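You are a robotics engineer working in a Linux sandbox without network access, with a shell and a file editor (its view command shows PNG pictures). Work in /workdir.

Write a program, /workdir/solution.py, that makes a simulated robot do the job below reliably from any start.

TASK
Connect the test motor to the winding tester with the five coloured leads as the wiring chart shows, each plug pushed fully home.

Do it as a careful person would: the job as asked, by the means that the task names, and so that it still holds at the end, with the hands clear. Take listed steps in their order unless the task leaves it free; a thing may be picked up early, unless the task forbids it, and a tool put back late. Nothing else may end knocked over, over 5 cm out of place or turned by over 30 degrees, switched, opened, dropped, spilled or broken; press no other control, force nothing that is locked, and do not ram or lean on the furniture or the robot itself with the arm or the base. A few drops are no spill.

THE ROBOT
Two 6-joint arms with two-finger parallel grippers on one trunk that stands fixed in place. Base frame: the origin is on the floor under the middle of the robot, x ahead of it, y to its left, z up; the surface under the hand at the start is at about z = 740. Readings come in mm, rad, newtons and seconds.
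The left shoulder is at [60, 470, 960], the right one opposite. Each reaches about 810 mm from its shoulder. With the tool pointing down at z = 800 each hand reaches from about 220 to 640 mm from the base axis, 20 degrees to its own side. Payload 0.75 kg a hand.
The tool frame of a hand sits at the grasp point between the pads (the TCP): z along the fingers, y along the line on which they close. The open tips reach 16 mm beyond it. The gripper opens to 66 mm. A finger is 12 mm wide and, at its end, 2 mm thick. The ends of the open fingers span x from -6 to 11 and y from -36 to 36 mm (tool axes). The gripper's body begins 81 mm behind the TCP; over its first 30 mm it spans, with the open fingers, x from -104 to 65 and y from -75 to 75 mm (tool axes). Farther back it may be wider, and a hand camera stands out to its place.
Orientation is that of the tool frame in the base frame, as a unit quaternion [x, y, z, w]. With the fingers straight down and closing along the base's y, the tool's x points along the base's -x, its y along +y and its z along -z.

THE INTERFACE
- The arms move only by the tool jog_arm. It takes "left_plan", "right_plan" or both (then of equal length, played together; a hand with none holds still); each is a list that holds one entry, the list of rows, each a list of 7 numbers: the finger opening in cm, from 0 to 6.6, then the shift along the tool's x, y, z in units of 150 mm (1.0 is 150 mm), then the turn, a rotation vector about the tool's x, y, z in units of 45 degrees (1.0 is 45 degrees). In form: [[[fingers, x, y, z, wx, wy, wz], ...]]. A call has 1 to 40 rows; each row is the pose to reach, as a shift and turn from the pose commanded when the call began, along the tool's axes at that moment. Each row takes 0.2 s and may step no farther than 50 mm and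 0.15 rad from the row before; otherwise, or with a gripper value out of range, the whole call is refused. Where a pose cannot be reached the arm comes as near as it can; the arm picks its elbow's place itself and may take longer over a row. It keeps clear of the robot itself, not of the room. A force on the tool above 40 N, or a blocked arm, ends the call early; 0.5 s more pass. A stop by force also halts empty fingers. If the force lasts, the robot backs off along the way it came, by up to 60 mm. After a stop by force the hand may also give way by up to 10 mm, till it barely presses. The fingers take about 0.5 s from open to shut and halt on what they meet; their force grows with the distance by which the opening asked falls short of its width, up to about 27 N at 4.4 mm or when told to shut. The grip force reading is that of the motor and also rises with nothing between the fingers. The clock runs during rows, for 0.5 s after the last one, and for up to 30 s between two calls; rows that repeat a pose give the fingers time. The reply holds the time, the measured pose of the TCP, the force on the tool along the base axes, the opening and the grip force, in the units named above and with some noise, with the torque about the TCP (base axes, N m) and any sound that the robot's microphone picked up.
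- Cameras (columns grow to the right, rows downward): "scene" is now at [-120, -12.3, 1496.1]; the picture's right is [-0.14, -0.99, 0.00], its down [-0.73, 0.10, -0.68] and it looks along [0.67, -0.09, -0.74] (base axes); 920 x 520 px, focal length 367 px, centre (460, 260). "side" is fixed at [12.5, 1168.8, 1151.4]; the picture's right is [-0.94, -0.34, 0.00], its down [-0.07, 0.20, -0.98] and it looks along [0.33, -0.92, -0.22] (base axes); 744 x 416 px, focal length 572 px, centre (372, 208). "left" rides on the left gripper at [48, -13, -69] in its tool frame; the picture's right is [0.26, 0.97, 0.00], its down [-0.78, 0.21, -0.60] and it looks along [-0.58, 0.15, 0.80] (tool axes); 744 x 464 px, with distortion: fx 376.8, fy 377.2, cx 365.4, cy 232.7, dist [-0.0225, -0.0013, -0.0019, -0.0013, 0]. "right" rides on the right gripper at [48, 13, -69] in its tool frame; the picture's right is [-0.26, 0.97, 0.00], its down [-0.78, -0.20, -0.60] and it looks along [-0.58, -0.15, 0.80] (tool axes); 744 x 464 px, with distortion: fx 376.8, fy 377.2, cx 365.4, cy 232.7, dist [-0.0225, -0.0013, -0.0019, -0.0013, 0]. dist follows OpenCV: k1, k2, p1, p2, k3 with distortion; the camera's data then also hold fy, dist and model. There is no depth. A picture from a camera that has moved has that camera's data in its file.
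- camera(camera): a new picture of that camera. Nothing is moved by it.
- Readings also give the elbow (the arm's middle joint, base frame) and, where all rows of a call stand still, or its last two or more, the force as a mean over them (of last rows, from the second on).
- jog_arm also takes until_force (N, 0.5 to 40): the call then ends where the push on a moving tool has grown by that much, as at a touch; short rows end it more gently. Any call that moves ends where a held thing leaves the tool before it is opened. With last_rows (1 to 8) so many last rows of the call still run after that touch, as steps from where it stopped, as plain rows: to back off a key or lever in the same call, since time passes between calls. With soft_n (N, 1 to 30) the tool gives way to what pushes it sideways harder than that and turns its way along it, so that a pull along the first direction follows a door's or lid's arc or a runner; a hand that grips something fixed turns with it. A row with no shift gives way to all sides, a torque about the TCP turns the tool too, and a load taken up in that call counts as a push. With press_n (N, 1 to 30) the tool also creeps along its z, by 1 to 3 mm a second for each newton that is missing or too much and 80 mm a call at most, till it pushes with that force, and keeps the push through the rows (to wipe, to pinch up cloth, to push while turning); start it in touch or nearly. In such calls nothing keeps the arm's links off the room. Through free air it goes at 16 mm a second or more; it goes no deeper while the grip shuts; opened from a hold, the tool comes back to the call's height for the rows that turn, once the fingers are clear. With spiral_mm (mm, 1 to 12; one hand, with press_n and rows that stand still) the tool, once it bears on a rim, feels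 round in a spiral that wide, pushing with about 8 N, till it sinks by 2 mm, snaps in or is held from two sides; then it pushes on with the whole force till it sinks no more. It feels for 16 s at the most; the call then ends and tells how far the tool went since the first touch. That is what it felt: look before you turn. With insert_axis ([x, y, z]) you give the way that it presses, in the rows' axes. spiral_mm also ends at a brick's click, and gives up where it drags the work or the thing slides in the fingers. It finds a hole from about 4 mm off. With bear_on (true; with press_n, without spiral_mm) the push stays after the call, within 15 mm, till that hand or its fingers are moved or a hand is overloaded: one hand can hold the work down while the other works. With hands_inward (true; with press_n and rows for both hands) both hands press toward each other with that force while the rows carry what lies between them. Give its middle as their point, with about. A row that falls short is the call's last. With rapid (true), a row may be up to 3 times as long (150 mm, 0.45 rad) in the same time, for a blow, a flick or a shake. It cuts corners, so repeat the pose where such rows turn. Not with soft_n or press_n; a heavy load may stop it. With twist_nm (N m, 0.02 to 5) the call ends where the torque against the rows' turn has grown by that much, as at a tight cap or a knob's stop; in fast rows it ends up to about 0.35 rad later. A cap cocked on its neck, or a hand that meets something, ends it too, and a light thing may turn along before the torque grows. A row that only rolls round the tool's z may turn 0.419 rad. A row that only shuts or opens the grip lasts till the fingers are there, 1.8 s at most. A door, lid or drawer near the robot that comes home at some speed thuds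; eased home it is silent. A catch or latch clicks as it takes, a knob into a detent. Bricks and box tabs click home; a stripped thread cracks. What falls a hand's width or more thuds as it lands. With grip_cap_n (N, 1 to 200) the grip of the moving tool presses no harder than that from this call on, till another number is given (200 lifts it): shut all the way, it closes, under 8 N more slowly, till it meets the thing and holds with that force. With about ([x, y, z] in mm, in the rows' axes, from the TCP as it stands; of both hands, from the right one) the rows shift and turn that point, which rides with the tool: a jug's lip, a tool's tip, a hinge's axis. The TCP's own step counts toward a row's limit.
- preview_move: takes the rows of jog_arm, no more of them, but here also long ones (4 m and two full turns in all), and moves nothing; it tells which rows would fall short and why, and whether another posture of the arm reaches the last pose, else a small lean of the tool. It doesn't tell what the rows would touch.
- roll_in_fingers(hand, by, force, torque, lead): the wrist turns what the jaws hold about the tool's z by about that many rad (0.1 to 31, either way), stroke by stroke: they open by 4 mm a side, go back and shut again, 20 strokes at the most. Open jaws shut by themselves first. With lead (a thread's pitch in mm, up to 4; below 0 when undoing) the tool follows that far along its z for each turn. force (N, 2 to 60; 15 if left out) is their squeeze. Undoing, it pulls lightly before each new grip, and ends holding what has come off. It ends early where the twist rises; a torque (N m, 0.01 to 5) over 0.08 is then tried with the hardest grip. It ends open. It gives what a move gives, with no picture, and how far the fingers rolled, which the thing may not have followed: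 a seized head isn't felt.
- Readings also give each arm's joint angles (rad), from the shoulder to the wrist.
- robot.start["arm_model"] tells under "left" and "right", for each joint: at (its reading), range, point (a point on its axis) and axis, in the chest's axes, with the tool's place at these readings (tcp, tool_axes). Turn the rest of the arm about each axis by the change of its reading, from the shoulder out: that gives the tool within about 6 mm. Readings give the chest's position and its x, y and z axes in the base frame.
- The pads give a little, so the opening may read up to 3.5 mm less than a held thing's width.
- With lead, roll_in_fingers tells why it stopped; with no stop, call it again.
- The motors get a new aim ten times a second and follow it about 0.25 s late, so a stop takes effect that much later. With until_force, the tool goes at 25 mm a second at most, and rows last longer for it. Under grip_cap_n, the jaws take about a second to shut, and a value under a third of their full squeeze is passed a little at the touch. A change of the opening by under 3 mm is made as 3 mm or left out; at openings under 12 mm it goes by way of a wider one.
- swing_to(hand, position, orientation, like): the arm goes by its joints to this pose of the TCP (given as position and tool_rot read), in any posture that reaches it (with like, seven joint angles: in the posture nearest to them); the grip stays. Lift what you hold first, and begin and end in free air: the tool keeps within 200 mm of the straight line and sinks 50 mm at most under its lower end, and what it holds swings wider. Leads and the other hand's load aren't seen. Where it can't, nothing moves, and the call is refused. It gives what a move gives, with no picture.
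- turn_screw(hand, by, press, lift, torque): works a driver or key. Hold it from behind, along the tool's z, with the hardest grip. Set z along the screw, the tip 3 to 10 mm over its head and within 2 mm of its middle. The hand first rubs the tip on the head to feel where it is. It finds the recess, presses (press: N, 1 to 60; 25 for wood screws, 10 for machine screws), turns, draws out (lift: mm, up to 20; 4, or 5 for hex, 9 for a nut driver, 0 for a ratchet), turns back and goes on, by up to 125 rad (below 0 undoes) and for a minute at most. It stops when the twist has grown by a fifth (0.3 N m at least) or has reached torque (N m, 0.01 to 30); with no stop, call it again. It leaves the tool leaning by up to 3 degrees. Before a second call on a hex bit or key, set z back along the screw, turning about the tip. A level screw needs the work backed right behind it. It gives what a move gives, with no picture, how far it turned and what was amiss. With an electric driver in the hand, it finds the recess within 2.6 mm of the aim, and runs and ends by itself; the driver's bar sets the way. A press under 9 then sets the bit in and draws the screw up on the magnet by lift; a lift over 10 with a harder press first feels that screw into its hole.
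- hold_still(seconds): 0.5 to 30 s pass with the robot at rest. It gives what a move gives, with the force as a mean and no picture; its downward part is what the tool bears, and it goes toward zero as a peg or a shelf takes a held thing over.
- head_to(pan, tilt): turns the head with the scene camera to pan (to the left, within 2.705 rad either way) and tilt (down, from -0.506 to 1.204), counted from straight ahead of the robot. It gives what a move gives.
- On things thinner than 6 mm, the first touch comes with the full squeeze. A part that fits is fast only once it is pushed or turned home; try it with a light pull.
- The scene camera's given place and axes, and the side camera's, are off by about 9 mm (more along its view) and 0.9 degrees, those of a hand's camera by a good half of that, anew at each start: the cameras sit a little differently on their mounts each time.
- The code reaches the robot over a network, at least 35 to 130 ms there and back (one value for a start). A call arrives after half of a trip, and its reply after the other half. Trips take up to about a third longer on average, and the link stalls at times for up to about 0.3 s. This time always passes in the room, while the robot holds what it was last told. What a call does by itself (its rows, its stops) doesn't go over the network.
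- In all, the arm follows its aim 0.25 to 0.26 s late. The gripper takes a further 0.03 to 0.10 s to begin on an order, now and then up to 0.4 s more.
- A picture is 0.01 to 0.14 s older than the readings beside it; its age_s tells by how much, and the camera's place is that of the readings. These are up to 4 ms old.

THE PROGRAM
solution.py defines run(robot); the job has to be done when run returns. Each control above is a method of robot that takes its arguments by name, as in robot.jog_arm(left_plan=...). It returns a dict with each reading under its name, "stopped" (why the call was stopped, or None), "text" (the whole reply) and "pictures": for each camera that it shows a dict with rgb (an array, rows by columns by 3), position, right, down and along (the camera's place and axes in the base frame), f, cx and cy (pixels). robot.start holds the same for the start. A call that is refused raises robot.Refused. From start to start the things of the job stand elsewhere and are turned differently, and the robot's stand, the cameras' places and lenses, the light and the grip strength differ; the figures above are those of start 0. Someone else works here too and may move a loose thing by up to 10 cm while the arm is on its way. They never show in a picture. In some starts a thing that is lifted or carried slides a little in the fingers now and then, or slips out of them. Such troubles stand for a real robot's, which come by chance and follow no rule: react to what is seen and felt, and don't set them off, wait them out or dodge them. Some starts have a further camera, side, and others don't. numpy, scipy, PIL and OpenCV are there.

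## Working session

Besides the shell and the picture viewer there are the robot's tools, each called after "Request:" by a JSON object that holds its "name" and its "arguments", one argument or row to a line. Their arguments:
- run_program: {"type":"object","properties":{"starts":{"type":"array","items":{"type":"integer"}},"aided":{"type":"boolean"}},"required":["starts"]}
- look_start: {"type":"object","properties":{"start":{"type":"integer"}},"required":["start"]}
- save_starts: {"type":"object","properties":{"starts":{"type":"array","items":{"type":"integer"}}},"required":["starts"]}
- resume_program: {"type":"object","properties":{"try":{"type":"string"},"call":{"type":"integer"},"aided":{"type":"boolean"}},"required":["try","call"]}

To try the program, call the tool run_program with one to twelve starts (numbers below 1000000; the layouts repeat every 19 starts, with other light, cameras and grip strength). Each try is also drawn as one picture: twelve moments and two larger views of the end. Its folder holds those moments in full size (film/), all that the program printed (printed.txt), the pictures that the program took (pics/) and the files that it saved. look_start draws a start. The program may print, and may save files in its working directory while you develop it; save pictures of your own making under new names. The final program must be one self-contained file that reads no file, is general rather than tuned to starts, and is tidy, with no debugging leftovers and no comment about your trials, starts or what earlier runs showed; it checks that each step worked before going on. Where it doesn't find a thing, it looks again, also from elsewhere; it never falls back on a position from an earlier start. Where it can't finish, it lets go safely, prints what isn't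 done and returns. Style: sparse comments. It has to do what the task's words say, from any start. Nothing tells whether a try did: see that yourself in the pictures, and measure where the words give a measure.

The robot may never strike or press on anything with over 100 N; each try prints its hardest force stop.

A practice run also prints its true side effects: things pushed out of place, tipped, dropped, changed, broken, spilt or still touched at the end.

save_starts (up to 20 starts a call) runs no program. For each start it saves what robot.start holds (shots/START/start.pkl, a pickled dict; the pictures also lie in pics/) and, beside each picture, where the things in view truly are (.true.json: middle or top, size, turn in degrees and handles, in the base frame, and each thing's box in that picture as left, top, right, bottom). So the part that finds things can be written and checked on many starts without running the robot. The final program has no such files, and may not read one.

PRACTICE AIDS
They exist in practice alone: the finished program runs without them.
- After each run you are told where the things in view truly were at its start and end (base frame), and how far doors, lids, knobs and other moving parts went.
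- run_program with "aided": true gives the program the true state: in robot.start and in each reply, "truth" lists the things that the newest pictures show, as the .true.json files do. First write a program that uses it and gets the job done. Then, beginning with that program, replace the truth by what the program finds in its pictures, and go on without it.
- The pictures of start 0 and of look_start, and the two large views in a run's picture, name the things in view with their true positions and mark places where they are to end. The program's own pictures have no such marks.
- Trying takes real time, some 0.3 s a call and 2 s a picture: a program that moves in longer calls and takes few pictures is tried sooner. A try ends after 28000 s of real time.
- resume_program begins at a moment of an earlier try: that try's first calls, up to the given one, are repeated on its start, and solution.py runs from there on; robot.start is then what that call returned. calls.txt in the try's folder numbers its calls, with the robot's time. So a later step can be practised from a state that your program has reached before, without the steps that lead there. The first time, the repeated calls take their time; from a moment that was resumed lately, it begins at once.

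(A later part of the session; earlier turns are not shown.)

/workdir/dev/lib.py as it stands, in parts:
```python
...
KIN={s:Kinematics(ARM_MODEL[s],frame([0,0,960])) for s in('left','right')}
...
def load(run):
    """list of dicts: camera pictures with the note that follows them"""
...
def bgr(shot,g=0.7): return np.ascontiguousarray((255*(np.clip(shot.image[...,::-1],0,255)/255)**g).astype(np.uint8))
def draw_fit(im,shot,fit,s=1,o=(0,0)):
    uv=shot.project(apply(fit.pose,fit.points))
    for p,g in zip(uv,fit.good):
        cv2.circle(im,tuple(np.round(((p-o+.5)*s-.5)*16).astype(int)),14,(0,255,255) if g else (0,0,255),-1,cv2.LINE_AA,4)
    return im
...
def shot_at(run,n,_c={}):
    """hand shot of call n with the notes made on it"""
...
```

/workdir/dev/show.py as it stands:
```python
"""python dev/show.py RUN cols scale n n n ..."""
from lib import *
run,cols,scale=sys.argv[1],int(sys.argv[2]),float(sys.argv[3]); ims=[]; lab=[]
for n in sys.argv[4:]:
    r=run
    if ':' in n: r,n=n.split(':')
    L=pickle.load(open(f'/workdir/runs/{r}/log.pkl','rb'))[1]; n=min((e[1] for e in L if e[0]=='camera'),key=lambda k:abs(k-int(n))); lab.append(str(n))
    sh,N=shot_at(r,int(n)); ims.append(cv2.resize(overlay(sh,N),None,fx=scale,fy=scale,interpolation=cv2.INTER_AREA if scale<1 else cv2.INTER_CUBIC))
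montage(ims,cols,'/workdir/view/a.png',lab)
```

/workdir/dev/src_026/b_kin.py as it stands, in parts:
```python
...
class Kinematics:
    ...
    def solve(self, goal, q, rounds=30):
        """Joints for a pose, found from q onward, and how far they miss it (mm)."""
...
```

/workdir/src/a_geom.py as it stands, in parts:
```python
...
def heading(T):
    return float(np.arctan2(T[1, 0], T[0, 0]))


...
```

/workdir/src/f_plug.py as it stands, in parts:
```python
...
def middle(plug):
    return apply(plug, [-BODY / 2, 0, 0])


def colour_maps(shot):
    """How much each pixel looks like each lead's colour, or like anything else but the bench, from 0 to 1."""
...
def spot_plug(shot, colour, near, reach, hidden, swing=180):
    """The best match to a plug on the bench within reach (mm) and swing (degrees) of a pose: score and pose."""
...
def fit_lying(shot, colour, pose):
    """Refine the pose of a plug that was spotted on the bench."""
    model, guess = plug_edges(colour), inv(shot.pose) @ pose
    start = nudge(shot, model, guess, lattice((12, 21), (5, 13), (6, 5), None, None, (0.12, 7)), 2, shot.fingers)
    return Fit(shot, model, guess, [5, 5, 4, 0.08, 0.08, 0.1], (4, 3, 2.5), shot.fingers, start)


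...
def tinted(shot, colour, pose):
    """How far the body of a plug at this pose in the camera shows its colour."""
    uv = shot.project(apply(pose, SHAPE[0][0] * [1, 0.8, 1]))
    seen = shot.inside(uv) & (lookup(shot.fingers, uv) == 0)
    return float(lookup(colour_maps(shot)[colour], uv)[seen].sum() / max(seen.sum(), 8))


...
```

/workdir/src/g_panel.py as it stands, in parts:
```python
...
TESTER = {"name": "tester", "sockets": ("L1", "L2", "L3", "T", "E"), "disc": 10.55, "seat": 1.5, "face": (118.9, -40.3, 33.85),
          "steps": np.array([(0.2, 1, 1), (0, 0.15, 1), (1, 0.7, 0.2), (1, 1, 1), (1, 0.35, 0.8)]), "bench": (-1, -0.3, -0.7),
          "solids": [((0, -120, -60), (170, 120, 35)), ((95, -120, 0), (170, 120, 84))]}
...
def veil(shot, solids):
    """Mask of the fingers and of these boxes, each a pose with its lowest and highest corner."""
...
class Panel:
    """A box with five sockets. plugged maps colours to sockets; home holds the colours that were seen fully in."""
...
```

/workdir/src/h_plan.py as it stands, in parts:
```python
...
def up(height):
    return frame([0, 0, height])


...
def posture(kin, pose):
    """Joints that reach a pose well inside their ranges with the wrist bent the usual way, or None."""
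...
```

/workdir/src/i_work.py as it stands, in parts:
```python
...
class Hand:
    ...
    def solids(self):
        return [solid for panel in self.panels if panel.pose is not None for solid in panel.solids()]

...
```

View /workdir/view/a.png

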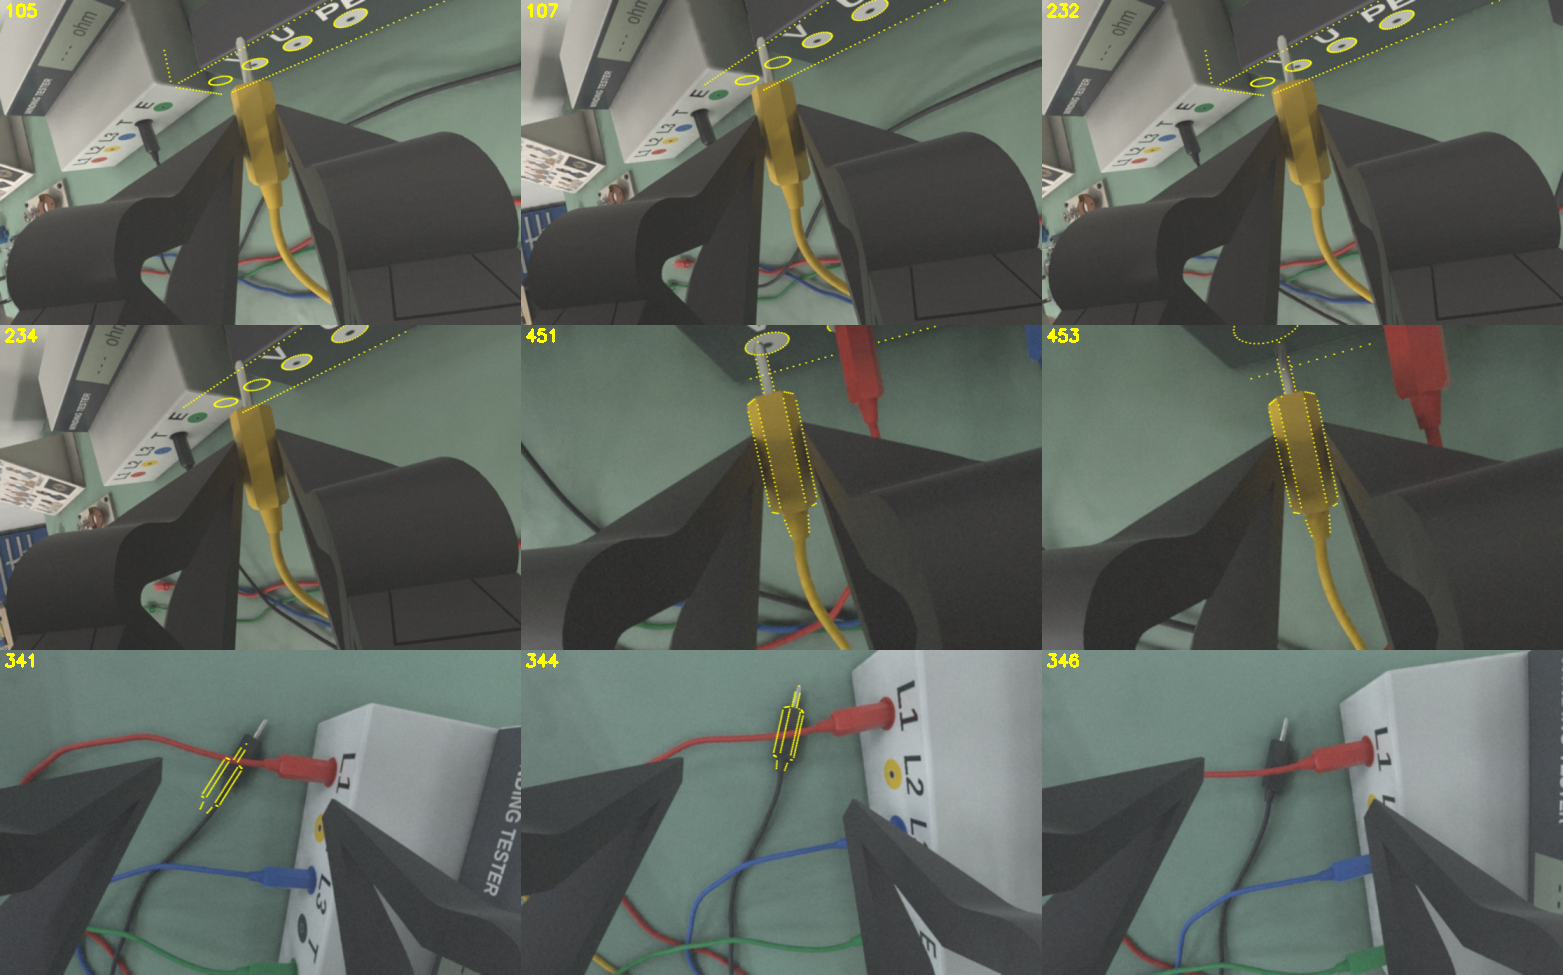

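```bash
cd /workdir && grep -E " (job|size) " runs/028_start33/notes.txt | head -30 | cut -c1-90 | paste - - - ; grep " l survey" runs/028_start33/notes.txt | head -10; N(){ echo "== $1"; awk -v a=$2 -v b=$3 '$1>=a && $1<=b && $3!="down"' runs/028_start$1/notes.txt | cut -c1-${4:-150}; }; N 24 284 311; N 35 176 203; N 35 449 478; N 30 732 760; N 37 529 556; cd dev;  python show.py 028_start24 4 0.52 298 307 311 028_start35:190 199 203 463 473 478 028_start30:746 755 760 028_start37:543 552 556 028_start32:149
```

```text
28 r job black PTC set()	30 r size {None: 3}	31 r job black PTC set()
98 l job black T set()	102 l size {'red': np.float64(3.0)}	103 l job blue L3 set()
105 l size {None: 3}	106 l job blue L3 set()	153 l job green E set()
157 l size {None: 3}	158 l job green E set()	219 r job yellow V set()
223 r size {None: 3}	224 r job yellow V set()	277 l job red L1 set()
279 l size {None: 3}	280 l job red L1 set()	339 l job black T set()
341 l size {'blue': 3}	342 l job black T set()	357 l job black T set()
362 l job yellow L2 set()	366 l size {None: 3}	367 l job yellow L2 set()
431 r job red U set()	433 r size {'yellow': np.float64(3.0)}	434 r job red U set()
490 r job blue W set()	492 r size {None: 3}	493 r job blue W set()
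16 l survey red score 0.99 plug [345. 413. 745.] 96
16 l survey yellow score 0.98 plug [279. 386. 745.] 84
16 l survey blue score 0.98 plug [416. 255. 745.] 84
16 l survey black score 0.88 plug [503. 276. 745.] 84
16 l survey green score 0.97 plug [327. 317. 745.] 84
18 l survey red score 0.98 plug [357. 415. 745.] 96
18 l survey yellow score 0.98 plug [291. 386. 745.] 84
18 l survey blue score 0.98 plug [428. 248. 745.] 90
18 l survey black score 0.86 plug [521. 269. 745.] 84
18 l survey green score 0.95 plug [341. 314. 745.] 84
== 24
284 r sight black score 0.88 plug [ 532. -321.  749.] -51 0.91/132
284 r ground [22. 22.] gap_to 3.19
284 r shift plug [ 532. -322.  748.] -51 place [ 531. -318.  748.] -10 grasp [-17.  -3.  12.] -2
287 r sight black score 0.78 plug [ 532. -322.  748.] -51 0.86/127
289 r sight black score 0.82 plug [ 526. -320.  747.] -51 0.75/91
296 r feel black 0.71/62 [-0.2  0.1  2.8] [-15. -27.  -4.] gap 13.7
305 r sight black score 0.94 plug [ 531. -317.  745.] -11 0.44/60
311 r feel black 0.69/60 [ 8.3  0.5 -0.7] [-29.   0.   1.] gap 12.6
311 r trouble the black plug has slid in the fingers
== 35
176 r sight black score 0.93 plug [ 476. -260.  747.] -58 0.46/67
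176 r ground [21.5 22. ] gap_to 0.00
176 r shift plug [ 479. -262.  747.] -58 place [ 456. -260.  747.] -20 grasp [-15.  -3.  12.] 0
179 r sight black score 0.90 plug [ 479. -262.  747.] -58 0.55/66
181 r sight black score 0.89 plug [ 474. -261.  745.] -58 0.54/65
189 r feel black 0.56/45 [-1.5  0.1  7.9] [-29. -31.  -9.] gap 12.8
198 r sight black score 0.83 plug [ 456. -259.  745.] -20 0.34/42
203 r feel black 0.30/26 [-0.2 -1.1  1.1] [23.  0. -0.] gap 13.0
203 r trouble the black plug sits badly in the fingers
== 35
449 l sight black score 0.90 plug [489. 183. 742.] 91 0.57/84
449 l ground [22. 22.] gap_to 0.00
449 l shift plug [489. 183. 743.] 91 place [506. 171. 743.] 20 grasp [-15.   3.  12.] 0
452 l sight black score 0.87 plug [489. 183. 743.] 91 0.83/101
454 l sight black score 0.89 plug [495. 186. 746.] 93 0.75/91
462 l feel black 0.73/63 [-0.3 -0.3  6.8] [ 14. -34.   6.] gap 13.9
472 l sight black score 0.87 plug [510. 172. 749.] 22 0.67/89
478 l feel black 0.86/83 [ 2.9  0.9 -6.6] [-22.   2.   2.] gap 13.0
478 l trouble the black plug has slid in the fingers
== 30
732 r sight blue score 1.00 plug [ 442. -368.  747.] -97 0.91/134
732 r ground [22. 22.] gap_to 0.00
732 r shift plug [ 442. -368.  746.] -97 place [ 440. -357.  746.] -30 grasp [-15.   0.  10.] 0
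735 r sight blue score 0.99 plug [ 442. -368.  746.] -97 0.92/135
737 r sight blue score 0.99 plug [ 436. -369.  748.] -97 0.90/131
745 r feel blue 0.84/81 [-3.7  0.1  9.2] [  3. -36.   0.] gap 14.4
754 r sight blue score 0.59 plug [ 440. -357.  745.] -31 0.51/69
760 r feel blue 0.70/63 [11.   0.5 -0.8] [-27.   0.  -0.] gap 12.9
760 r trouble the blue plug has slid in the fingers
== 37
529 r sight blue score 1.00 plug [ 398. -184.  746.] -115 0.95/138
529 r ground [22. 22.] gap_to 0.00
529 r shift plug [ 399. -184.  743.] -115 place [ 418. -181.  743.] -50 grasp [-17.   0.  10.] 0
532 r sight blue score 1.00 plug [ 399. -184.  743.] -115 0.82/121
534 r sight blue score 1.00 plug [ 404. -188.  746.] -116 0.83/121
541 r feel blue 0.78/80 [-2.   0.   6.1] [ -1. -26.  -1.] gap 14.6
550 r sight blue score 0.72 plug [ 418. -181.  746.] -51 0.78/108
556 r feel blue 0.17/15 [-0.3 -1.7 -5.4] [-20.  -3.   2.] gap 13.0
556 r trouble the blue plug sits badly in the fingers
```

View /workdir/view/a.png

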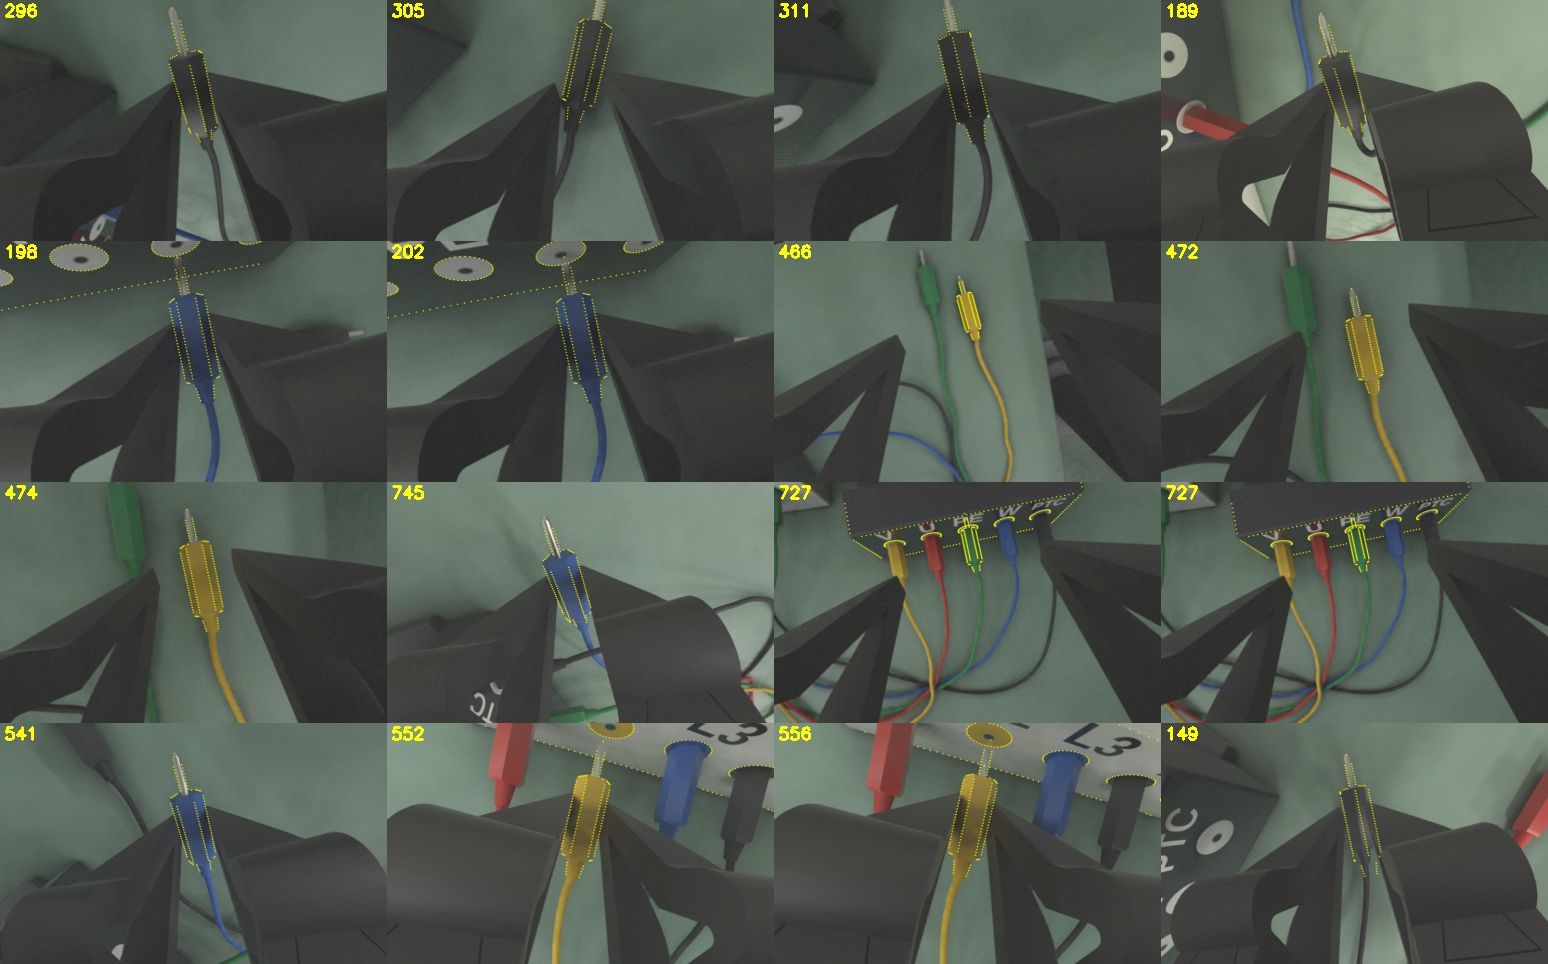

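```bash
cd /workdir/dev && sed -i "s/^    r=run$/    r=run/; s/if ':' in n: r,n=n.split(':')/if ':' in n: r,n=n.split(':'); run=r/" show.py && python show.py 028_start35 4 0.52 189 198 203 462 472 478 515 521 028_start30:745 754 760 028_start37:550 556 028_start32:144 149 028_start33:102; cd ..;  N(){ echo "== $1"; awk -v a=$2 -v b=$3 '$1>=a && $1<=b && $3=="down"' runs/028_start$1/notes.txt | cut -c1-${4:-150}; }; N 35 462 478; N 30 745 760; N 37 541 556; N 35 190 203
```

```text
== 35
464 l down [1.7 2.9 5.1] F [-4.  1.  2.]
465 l down [1.7 1.3 2.2] F [-2.  3.  2.]
466 l down [2.3 0.4 2. ] F [-4.  3.  5.]
467 l down [2.5 0.  1.9] F [-4.  2.  4.]
473 l down [ 0.4 -1.2  6.4] F [-2.  2.  2.]
474 l down [ 0.7 -1.2  3.8] F [-2.  1.  6.]
475 l down [ 0.7 -1.2  3.3] F [-2.  1.  8.]
== 30
747 r down [-0.3  0.5  6.3] F [1. 1. 2.]
748 r down [1.4 1.2 2.2] F [-2. -1.  1.]
749 r down [ 0.5 -0.2  0.2] F [1. 1. 2.]
755 r down [1.  2.  7.1] F [-1. -0.  2.]
756 r down [1.3 3.3 6.3] F [-3.  3.  9.]
757 r down [1.3 3.5 6. ] F [-6.  1. 15.]
== 37
543 r down [ 0.  -0.5  6.8] F [ 1. -1.  1.]
544 r down [ 0.1 -0.6  1.2] F [-3. -4.  1.]
545 r down [ 0.1 -0.3 -0.4] F [-3. -3.  2.]
551 r down [-0.8  1.2  6.8] F [ 2.  3. -2.]
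552 r down [-0.3  1.   4.7] F [-1. -0.  7.]
553 r down [-0.6  1.   2.9] F [-5. -4.  9.]
== 35
191 r down [-0.3  1.8  7.8] F [-2. -2.  2.]
192 r down [-0.   1.3  2.3] F [-3. -1.  2.]
193 r down [-0.9  0.5 -1.5] F [-3. -1.  1.]
199 r down [-0.5  2.2  7.5] F [-0. -0. -2.]
200 r down [-0.4 -1.7  0.8] F [-0.  0.  1.]
```

View /workdir/view/a.png

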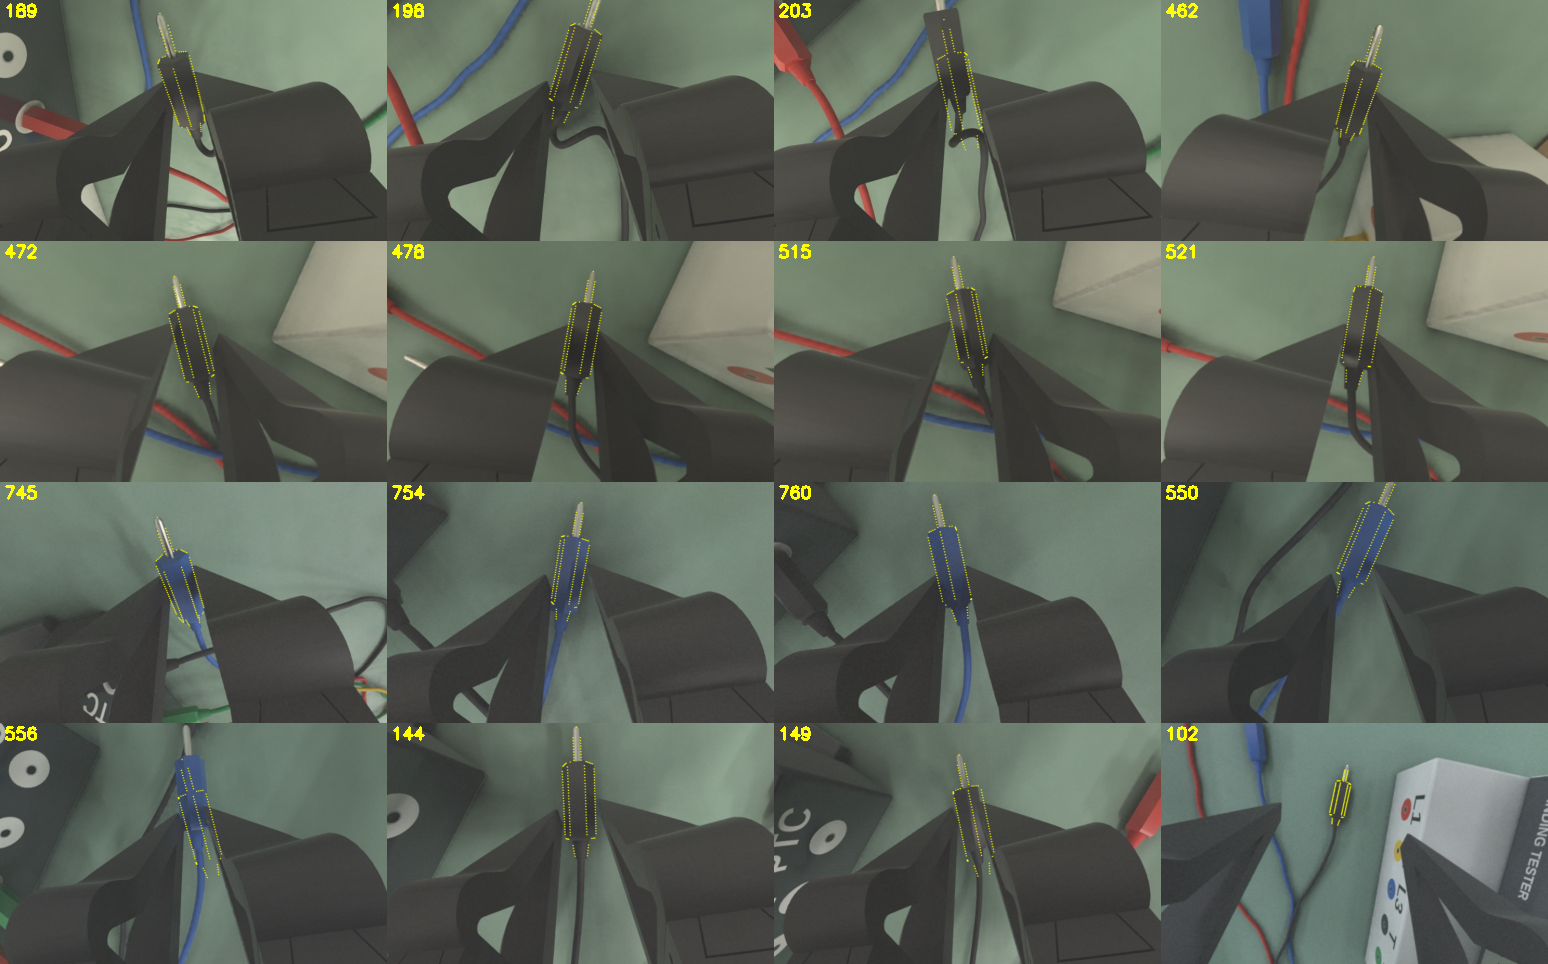

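```bash
cd /workdir/dev && cat > t2.py <<'E'
from lib import *
np.set_printoptions(precision=2,suppress=True,linewidth=200)
st,L=pickle.load(open('/workdir/runs/028_start35/log.pkl','rb'))
N=[e[3] for e in L if e[0]=='note' and e[2]=='shift'][0]; F=[e[3] for e in L if e[0]=='note' and e[2]=='feel'][0]
k=KIN['right']; print(k.limits.T); print(F['q']); T=up(25)@N['place']@N['grasp']; print(posture(k,T),k.solve(T,F['q']))
sh,N=shot_at('028_start33',346); s=N['sight']
sc,p=spot_plug(sh,'black',s['plug'],130,sh.fingers); print(sc,middle(p),np.degrees(heading(p)))
Pn=Panel(TESTER); Pn.pose=s['ppose']; Pn.plugged=s['home']; m=veil(sh,Pn.solids())
sc,p=spot_plug(sh,'black',s['plug'],130,m); print(sc,middle(p),np.degrees(heading(p))); f=fit_lying(sh,'black',p); print(f.share,tinted(sh,'black',f.pose))
im=bgr(sh); im[m>0]//=2; b=np.dstack([np.uint8(255*colour_maps(sh)['black'])]*3); cv2.imwrite('/workdir/view/a.png',np.hstack([draw_fit(im,sh,f),b]))
E
python t2.py
```

```text
[[-3.05 -1.82  0.03 -3.05 -1.83 -3.05]
 [ 3.05  1.22  3.11  3.05  2.2   3.05]]
[ 0.18  0.45  2.07 -0.79  0.22 -0.76]
[-0.09  0.53  1.88  0.79  0.6   2.81] (array([-0.09,  0.53,  1.88,  0.78,  0.6 , -3.05]), 84.66123791684012)
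0.594701548574059 [516.26 168.42 744.9 ] 52.06336213461718
0.5667036444404706 [501.26 145.92 744.9 ] 52.06336213461718
0.4 0.2463876690183367
```

View /workdir/view/a.png

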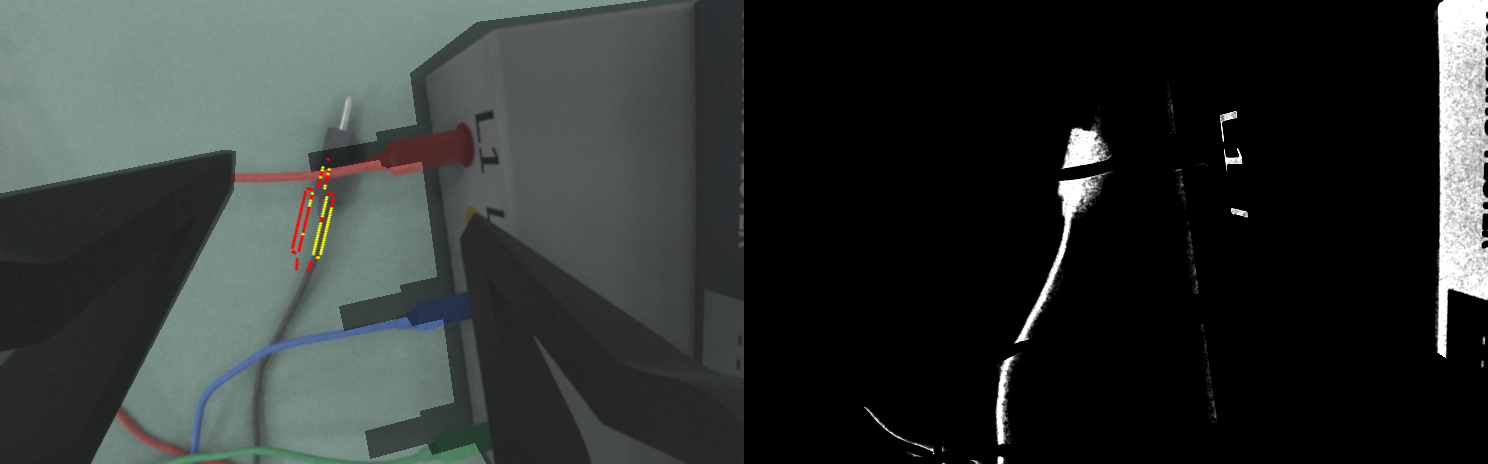

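```bash
cd /workdir; wc -l src/*; cat src/a_geom.py src/b_kin.py src/c_arm.py src/d_edges.py
```

```text
   96 src/a_geom.py
   46 src/b_kin.py
  112 src/c_arm.py
   96 src/d_edges.py
   51 src/e_hand.py
  137 src/f_plug.py
   99 src/g_panel.py
  118 src/h_plan.py
  289 src/i_work.py
  170 src/j_insert.py
  178 src/z_run.py
 1392 total
from collections import Counter
from itertools import combinations, permutations

import numpy as np
import cv2
from scipy.optimize import least_squares
from scipy.spatial.transform import Rotation


def unit(v):
    v = np.asarray(v, float)
    return v / np.maximum(np.linalg.norm(v, axis=-1, keepdims=True), 1e-9)


def frame(position=(0, 0, 0), axes=None):
    T = np.eye(4)
    T[:3, 3] = position
    if axes is not None:
        T[:3, :3] = axes
    return T


def turn(vector):
    return frame(axes=Rotation.from_rotvec(vector).as_matrix())


def yawed(position, yaw):
    return frame(position) @ turn([0, 0, yaw])


def twist(x):
    """Pose from a shift (mm) and a rotation vector (rad)."""
    return frame(x[:3]) @ turn(x[3:6])


def untwist(T):
    return np.r_[T[:3, 3], Rotation.from_matrix(T[:3, :3]).as_rotvec()]


def inv(T):
    return frame(-T[:3, :3].T @ T[:3, 3], T[:3, :3].T)


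def apply(T, points):
    return np.asarray(points, float) @ T[:3, :3].T + T[:3, 3]


def heading(T):
    return float(np.arctan2(T[1, 0], T[0, 0]))


def level(pose):
    return yawed(pose[:3, 3], heading(pose))


def wrap(angle):
    return (angle + np.pi) % (2 * np.pi) - np.pi


def lookup(image, uv):
    """Bilinear samples of an image at an array of pixel positions."""
    flat = np.asarray(uv, np.float32).reshape(-1, 2)
    count = len(flat)
    flat = np.concatenate([flat, np.zeros((-count % 1024, 2), np.float32)]).reshape(-1, 1024, 2)
    out = cv2.remap(image, flat, None, cv2.INTER_LINEAR, borderMode=cv2.BORDER_REPLICATE)
    return out.reshape(-1, *image.shape[2:])[:count].reshape(*np.shape(uv)[:-1], *image.shape[2:])


class Shot:
    """A picture and its lens."""

    def __init__(self, data):
        self.image = cv2.GaussianBlur(np.asarray(data["rgb"], np.float32), (0, 0), 0.6)
        self.height, self.width = self.image.shape[:2]
        self.fingers = np.zeros((self.height, self.width), np.uint8)
        self.focal = np.array([data["f"], data.get("fy", data["f"])], float)
        self.centre = np.array([data["cx"], data["cy"]], float)
        self.dist = np.asarray(data.get("dist", np.zeros(5)), float)
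        axes = np.array([data["right"], data["down"], data["along"]], float).T
        self.pose = frame(data["position"], Rotation.from_matrix(axes).as_matrix())

    def project(self, points):
        depth = np.maximum(points[..., 2], 5.0)
        x, y = np.clip(points[..., 0] / depth, -2, 2), np.clip(points[..., 1] / depth, -2, 2)
        k1, k2, p1, p2, k3 = self.dist
        r2 = x * x + y * y
        gain = 1 + r2 * (k1 + r2 * (k2 + r2 * k3))
        u = x * gain + 2 * p1 * x * y + p2 * (r2 + 2 * x * x)
        v = y * gain + 2 * p2 * x * y + p1 * (r2 + 2 * y * y)
        return np.stack([u, v], -1) * self.focal + self.centre

    def see(self, points):
        return self.project(apply(inv(self.pose), points))

    def inside(self, uv, margin=3):
        return ((uv >= margin) & (uv <= np.array([self.width, self.height]) - 1 - margin)).all(-1)
JOINTS = [0, 1, 3, 4, 5, 6]


class Kinematics:
    """The six moving joints of one arm."""

    def __init__(self, model, chest):
        self.zero = np.array(model["at"], float)[JOINTS]
        self.limits = np.array(model["range"], float)[JOINTS]
        self.points = apply(chest, np.array(model["point"], float)[JOINTS])
        self.axes = unit(np.array(model["axis"], float)[JOINTS] @ chest[:3, :3].T)
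        tool = Rotation.from_matrix(np.array(model["tool_axes"], float).T).as_matrix()
        self.home = chest @ frame(model["tcp"], tool)

    def chain(self, q):
        """Tool pose, and a point and the axis of each joint."""
        turns = Rotation.from_rotvec(self.axes * (q - self.zero)[:, None]).as_matrix()
        R, p = np.eye(3), np.zeros(3)
        points, axes = np.zeros((6, 3)), np.zeros((6, 3))
        for j in range(6):
            points[j], axes[j] = R @ self.points[j] + p, R @ self.axes[j]
            R = R @ turns[j]
            p = points[j] - R @ self.points[j]
        return frame(p, R) @ self.home, points, axes

    def pose(self, q):
        return self.chain(q)[0]

    def jacobian(self, q):
        T, points, axes = self.chain(q)
        return T, np.vstack([np.cross(axes, T[:3, 3] - points).T, axes.T])

    def solve(self, goal, q, rounds=30):
        """Joints for a pose, found from q onward, and how far they miss it (mm)."""
        q = np.array(q, float)
        weight = np.array([1, 1, 1, 200, 200, 200.0])
        for _ in range(rounds):
            T, J = self.jacobian(q)
            spin = Rotation.from_matrix(goal[:3, :3] @ T[:3, :3].T).as_rotvec()
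            miss = np.r_[goal[:3, 3] - T[:3, 3], spin] * weight
            if np.linalg.norm(miss) < 0.01:
                break
            J = J * weight[:, None]
            step = np.linalg.solve(J.T @ J + 4 * np.eye(6), J.T @ miss)
            q = np.clip(q + step / max(1, np.abs(step).max() / 0.4), *self.limits.T)
        return q, float(np.linalg.norm(miss))
DEAD_BAND = np.array([5.8, 12.8, 8.0, 2.0, 2.0, 2.0]) / 1000
SAG = np.array([0, -17.0, -9.0, 0, 0, 0]) / 1000
STIFFNESS = np.array([75.0, 270.0, 270.0, 60.0, 110.0, 30.0]) * 1000


def attitude(yaw, pitch, roll=0.0):
    """Tool axes with the camera ahead: fingers down, leaning forward by pitch, rolled about the heading."""
    return Rotation.from_euler("ZXY", [yaw, roll, -pitch]).as_matrix() @ np.diag([1.0, -1, -1])


class Arm:
    """Moves one arm to poses as it reads them, making up for its soft, sticky joints."""

    def __init__(self, robot, side):
        self.robot, self.side = robot, side
        self.sign = 1 if side == "left" else -1
        axes = Rotation.from_matrix(np.array(robot.start["chest axes"]).T).as_matrix()
        self.kin = Kinematics(robot.start["arm_model"][side], frame(robot.start["chest position"], axes))
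        self.read(robot.start)
        self.opening = min(self.gap, 66.0)
        self.aim = self.q.copy()
        self.band = np.array([SAG - DEAD_BAND, SAG + DEAD_BAND])

    @property
    def sag(self):
        return self.band.mean(0)

    def read(self, reply):
        def get(name):
            return np.array(reply[f"{self.side}_{name}"], float)

        joints = get("joint angles")[JOINTS]
        T, J = self.kin.jacobian(joints)
        spin = Rotation.from_quat(get("tool_rot")) * Rotation.from_matrix(T[:3, :3].T)
        weight = 1 / np.repeat([0.12, 0.001], 3)
        miss = np.r_[get("position") - T[:3, 3], spin.as_rotvec()] * weight
        A = np.vstack([J * weight[:, None], np.eye(6) / 0.0008])
        self.q = joints + np.linalg.lstsq(A, np.r_[miss, np.zeros(6)], rcond=None)[0]
        self.pose = self.kin.pose(self.q)
        self.force = get("mean force" if f"{self.side}_mean force" in reply else "wrist_force")
        self.strain = -J.T @ np.r_[self.force, 1000 * get("wrist_torque")] / STIFFNESS
        self.gap = float(get("finger_gap"))
        self.reply = reply

    def send(self, aims, **options):
        """Play joint aims as rows; False if the call was stopped."""
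        back = inv(self.kin.pose(self.aim))
        rows = []
        for q in aims:
            x = untwist(back @ self.kin.pose(q))
            rows.append([self.opening / 10, *(x[:3] / 150).tolist(), *(x[3:] / (np.pi / 4)).tolist()])
        self.read(self.robot.jog_arm(**{f"{self.side}_plan": [rows]}, **options))
        short = "out of reach" in self.reply["text"] and np.abs(aims[-1] - self.q - self.sag - self.strain)[:3].max() > 0.03
        done = self.reply["stopped"] is None and not short
        self.aim = np.array(aims[-1] if done else self.q + self.sag + self.strain * [1, 1, 1, 0, 0, 0])
        return done

    def steps(self, start, end, pace):
        """Joint aims from start to end, close enough together to be rows."""
        poses = [self.kin.pose(q) for q in np.linspace(start, end, 7)]
        moves = np.array([untwist(inv(a) @ b) for a, b in zip(poses, poses[1:])])
        size = max(np.linalg.norm(moves[:, :3], axis=1).max() / pace, np.linalg.norm(moves[:, 3:], axis=1).max() / 0.13)
        return list(np.linspace(start, end, int(6 * size) + 2)[1:])

    def lead(self, q, travel):
        """The aim under which the joints come to rest at q after sliding that way."""
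        return q + np.clip(np.where(np.abs(travel) > 0.0009, np.sign(travel), self.aim - q), *self.band)

    def learn(self, moved):
        """Update the lags at which each joint slides backward and forward."""
        lag = self.aim - self.q
        slid = np.array([moved < -0.003, moved > 0.003])
        change = np.where(slid, 0.5 * (lag - self.band), 0)
        change += np.array([np.minimum(lag + 0.002 - self.band[0], 0), np.maximum(lag - 0.002 - self.band[1], 0)]) * np.where(slid, 0.3, 1)
        self.band += (change + change[::-1] * (np.abs(moved) > 0.08)) * [1, 1, 1, 0.2, 0.2, 0.2]
        half = np.clip((self.band[1] - self.band[0]) / 2, 0.6 * DEAD_BAND, [1.7, 1.7, 1.7, 1, 1, 1] * DEAD_BAND)
        self.band = np.clip(self.sag, SAG - 0.03, SAG + 0.03) + np.array([-half, half])

    def swing(self, pose):
        """Go to a pose in free air, named outright, so that the aim is known for certain."""
        q, like = posture(self.kin, pose), np.zeros(7)
        like[JOINTS] = q
        self.read(self.robot.swing_to(hand=self.side, position=pose[:3, 3].tolist(), like=like.tolist(),
                                      orientation=Rotation.from_matrix(pose[:3, :3]).as_quat().tolist()))
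        self.aim = q if self.reply["stopped"] is None else self.q + self.sag
        self.band = np.array([SAG - DEAD_BAND, SAG + DEAD_BAND])

    def follow(self, waypoints, pace=40.0, free=True):
        """Go by these joint positions; free tells that nothing is touched at the end."""
        before = ([self.q] + list(waypoints))[-2]
        corners = [self.aim] + [q + self.sag for q in waypoints[:-1]]
        corners.append(self.lead(waypoints[-1], waypoints[-1] - before))
        aims = [q for a, b in zip(corners, corners[1:]) for q in self.steps(a, b, pace)]
        for k in range(0, len(aims), 20):
            if not self.send(aims[k:k + 20]):
                return False
        if free:
            self.learn(self.q - before)
        return True

    def move(self, *poses, **options):
        waypoints = [self.q]
        for T in poses:
            q, miss = self.kin.solve(T, waypoints[-1])
            if miss > 10:
                return False
            waypoints.append(q)
        return self.follow(waypoints[1:], **options)

    def grip(self, opening):
        self.opening = opening
        return self.send([self.aim] * 3)
def outline(corners, spacing):
    """Points and tangents along straight edges, given as pairs of ends."""
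    points, tangents = [], []
    for a, b in np.asarray(corners, float):
        count = max(1, int(round(np.linalg.norm(b - a) / spacing)))
        points.append(a + np.outer((np.arange(count) + 0.5) / count, b - a))
        tangents.append(np.tile(unit(b - a), (count, 1)))
    return np.vstack(points), np.vstack(tangents)


def find_edges(shot, uv, normal, reach, want):
    """Offset (px) and strength of the best edge along each normal.

    want is the expected step in log colour along the normal; a zero row accepts any step."""
    steps = np.arange(-reach - 1.5, reach + 1.6, 0.5)
    along = normal[:, None, None, ::-1] * [1, -1] * np.array([-1.5, 0, 1.5])[:, None]
    profile = lookup(shot.image, uv[:, None, None] + steps[:, None, None] * normal[:, None, None] + along).mean(2)
    slope = profile[:, 4:] - profile[:, :-4]
    slope /= np.percentile(profile, 50, axis=1, keepdims=True) * 0.5 + np.percentile(profile, 90, axis=1, keepdims=True) * 0.5 + 8
    signed = np.einsum("nsc,nc->ns", slope, unit(want))
    strength = np.where(want.any(1)[:, None], signed, np.linalg.norm(slope, axis=2))
    left, middle, right = strength[:, :-2], strength[:, 1:-1], strength[:, 2:]
    steps = steps[3:-3]
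    merit = np.where((middle >= left) & (middle > right), middle, 0) * np.exp(-0.5 * (steps / reach) ** 2)
    pick = np.arange(len(uv)), merit.argmax(1)
    bend = np.maximum(2 * middle - left - right, 1e-6)[pick]
    offset = steps[pick[1]] + np.clip(0.25 * (right - left)[pick] / bend, -0.25, 0.25)
    return offset, np.where(merit[pick] > 0, middle[pick], 0)


def edge_normals(shot, pose, points, tangents):
    uv = shot.project(apply(pose, points))
    return uv, unit(shot.project(apply(pose, points + 0.1 * tangents)) - uv)[:, ::-1] * [1, -1]


def lattice(*axes):
    """All combinations of the given shifts and turns; each axis is (half width, count) or None."""
    lines = [np.linspace(-a[0], a[0], a[1]) if a else [0.0] for a in axes + (None,) * (6 - len(axes))]
    return np.stack(np.meshgrid(*lines), -1).reshape(-1, 6)


def match(shot, model, pose, offsets, across, hidden=None):
    """The pose, of those at these offsets, where the model's outline lies best on the picture, and its score."""
    points, tangents, want, weight = model(inv(pose)[:3, 3])
    pick = np.flatnonzero(want.any(1))
    pick = pick[::1 + len(pick) // 130]
    points, want, weight = points[pick], unit(want[pick]), weight[pick] / weight[pick].sum()
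    normal = edge_normals(shot, pose, points, tangents[pick])[1] * across
    scores = []
    for part in np.array_split(offsets, 1 + len(offsets) // 1000):
        uv = shot.project(apply(pose, points + part[:, None, :3] + np.cross(part[:, None, 3:], points)))
        outer, inner = lookup(shot.image, uv + normal), lookup(shot.image, uv - normal)
        step = np.clip((((outer - inner) / (0.5 * (outer + inner) + 8)) * want).sum(2), -0.2, 0.5) * shot.inside(uv)
        scores.append((step if hidden is None else np.where(lookup(hidden, uv) > 0, 0.1, step)) @ weight)
    scores = np.concatenate(scores)
    return pose @ twist(offsets[scores.argmax()]), float(scores.max())


def nudge(*args):
    return match(*args)[0]


class Fit:
    """A model's pose in a camera, drawn to the edges in a picture from a guess with known spread.

    model(eye) gives the points, tangents, expected colour steps and weights of the edges seen from eye."""

    def __init__(self, shot, model, guess, spread, reaches, hidden=None, start=None):
        spread = np.asarray(spread, float)
        trust = np.linalg.inv(spread if spread.ndim == 2 else np.diag(spread ** 2))
        self.pose = guess if start is None else start
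        self.spread, self.share, self.count = np.linalg.inv(trust), 0.0, 0
        for reach in reaches:
            points, tangents, want, weight = model(inv(self.pose)[:3, 3])
            uv, normal = edge_normals(shot, self.pose, points, tangents)
            keep = shot.inside(uv, reach + 3)
            if hidden is not None:
                keep &= lookup(hidden, uv) == 0
            if keep.sum() < 8:
                return
            points, want, weight, uv, normal = points[keep], want[keep], weight[keep], uv[keep], normal[keep]
            offset, strength = find_edges(shot, uv, normal, reach, want)
            target = uv + offset[:, None] * normal
            weight = weight * np.clip((strength - 0.03) / 0.2, 0, 1)
            for width in np.geomspace(0.6 * reach, max(0.6, 0.2 * reach), 4):
                seen = apply(self.pose, points)
                miss = ((target - shot.project(seen)) * normal).sum(1)
                pull = normal * shot.focal / seen[:, 2:]
                pull = np.c_[pull, -(pull * seen[:, :2]).sum(1) / seen[:, 2]] @ self.pose[:3, :3]
                J = np.c_[pull, np.cross(points, pull)]
                w = weight / (1 + (miss / width) ** 2) ** 2 / (1.5 * width) ** 2
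                self.spread = np.linalg.inv(J.T @ (w[:, None] * J) + trust)
                self.pose = self.pose @ twist(self.spread @ (J.T @ (w * miss) - trust @ untwist(inv(guess) @ self.pose)))
            self.points, self.target, self.miss = points, target, miss
            self.good = (np.abs(miss) < 1.2) & (strength > 0.08)
            self.share, self.count = float(self.good.mean()), int(self.good.sum())
```

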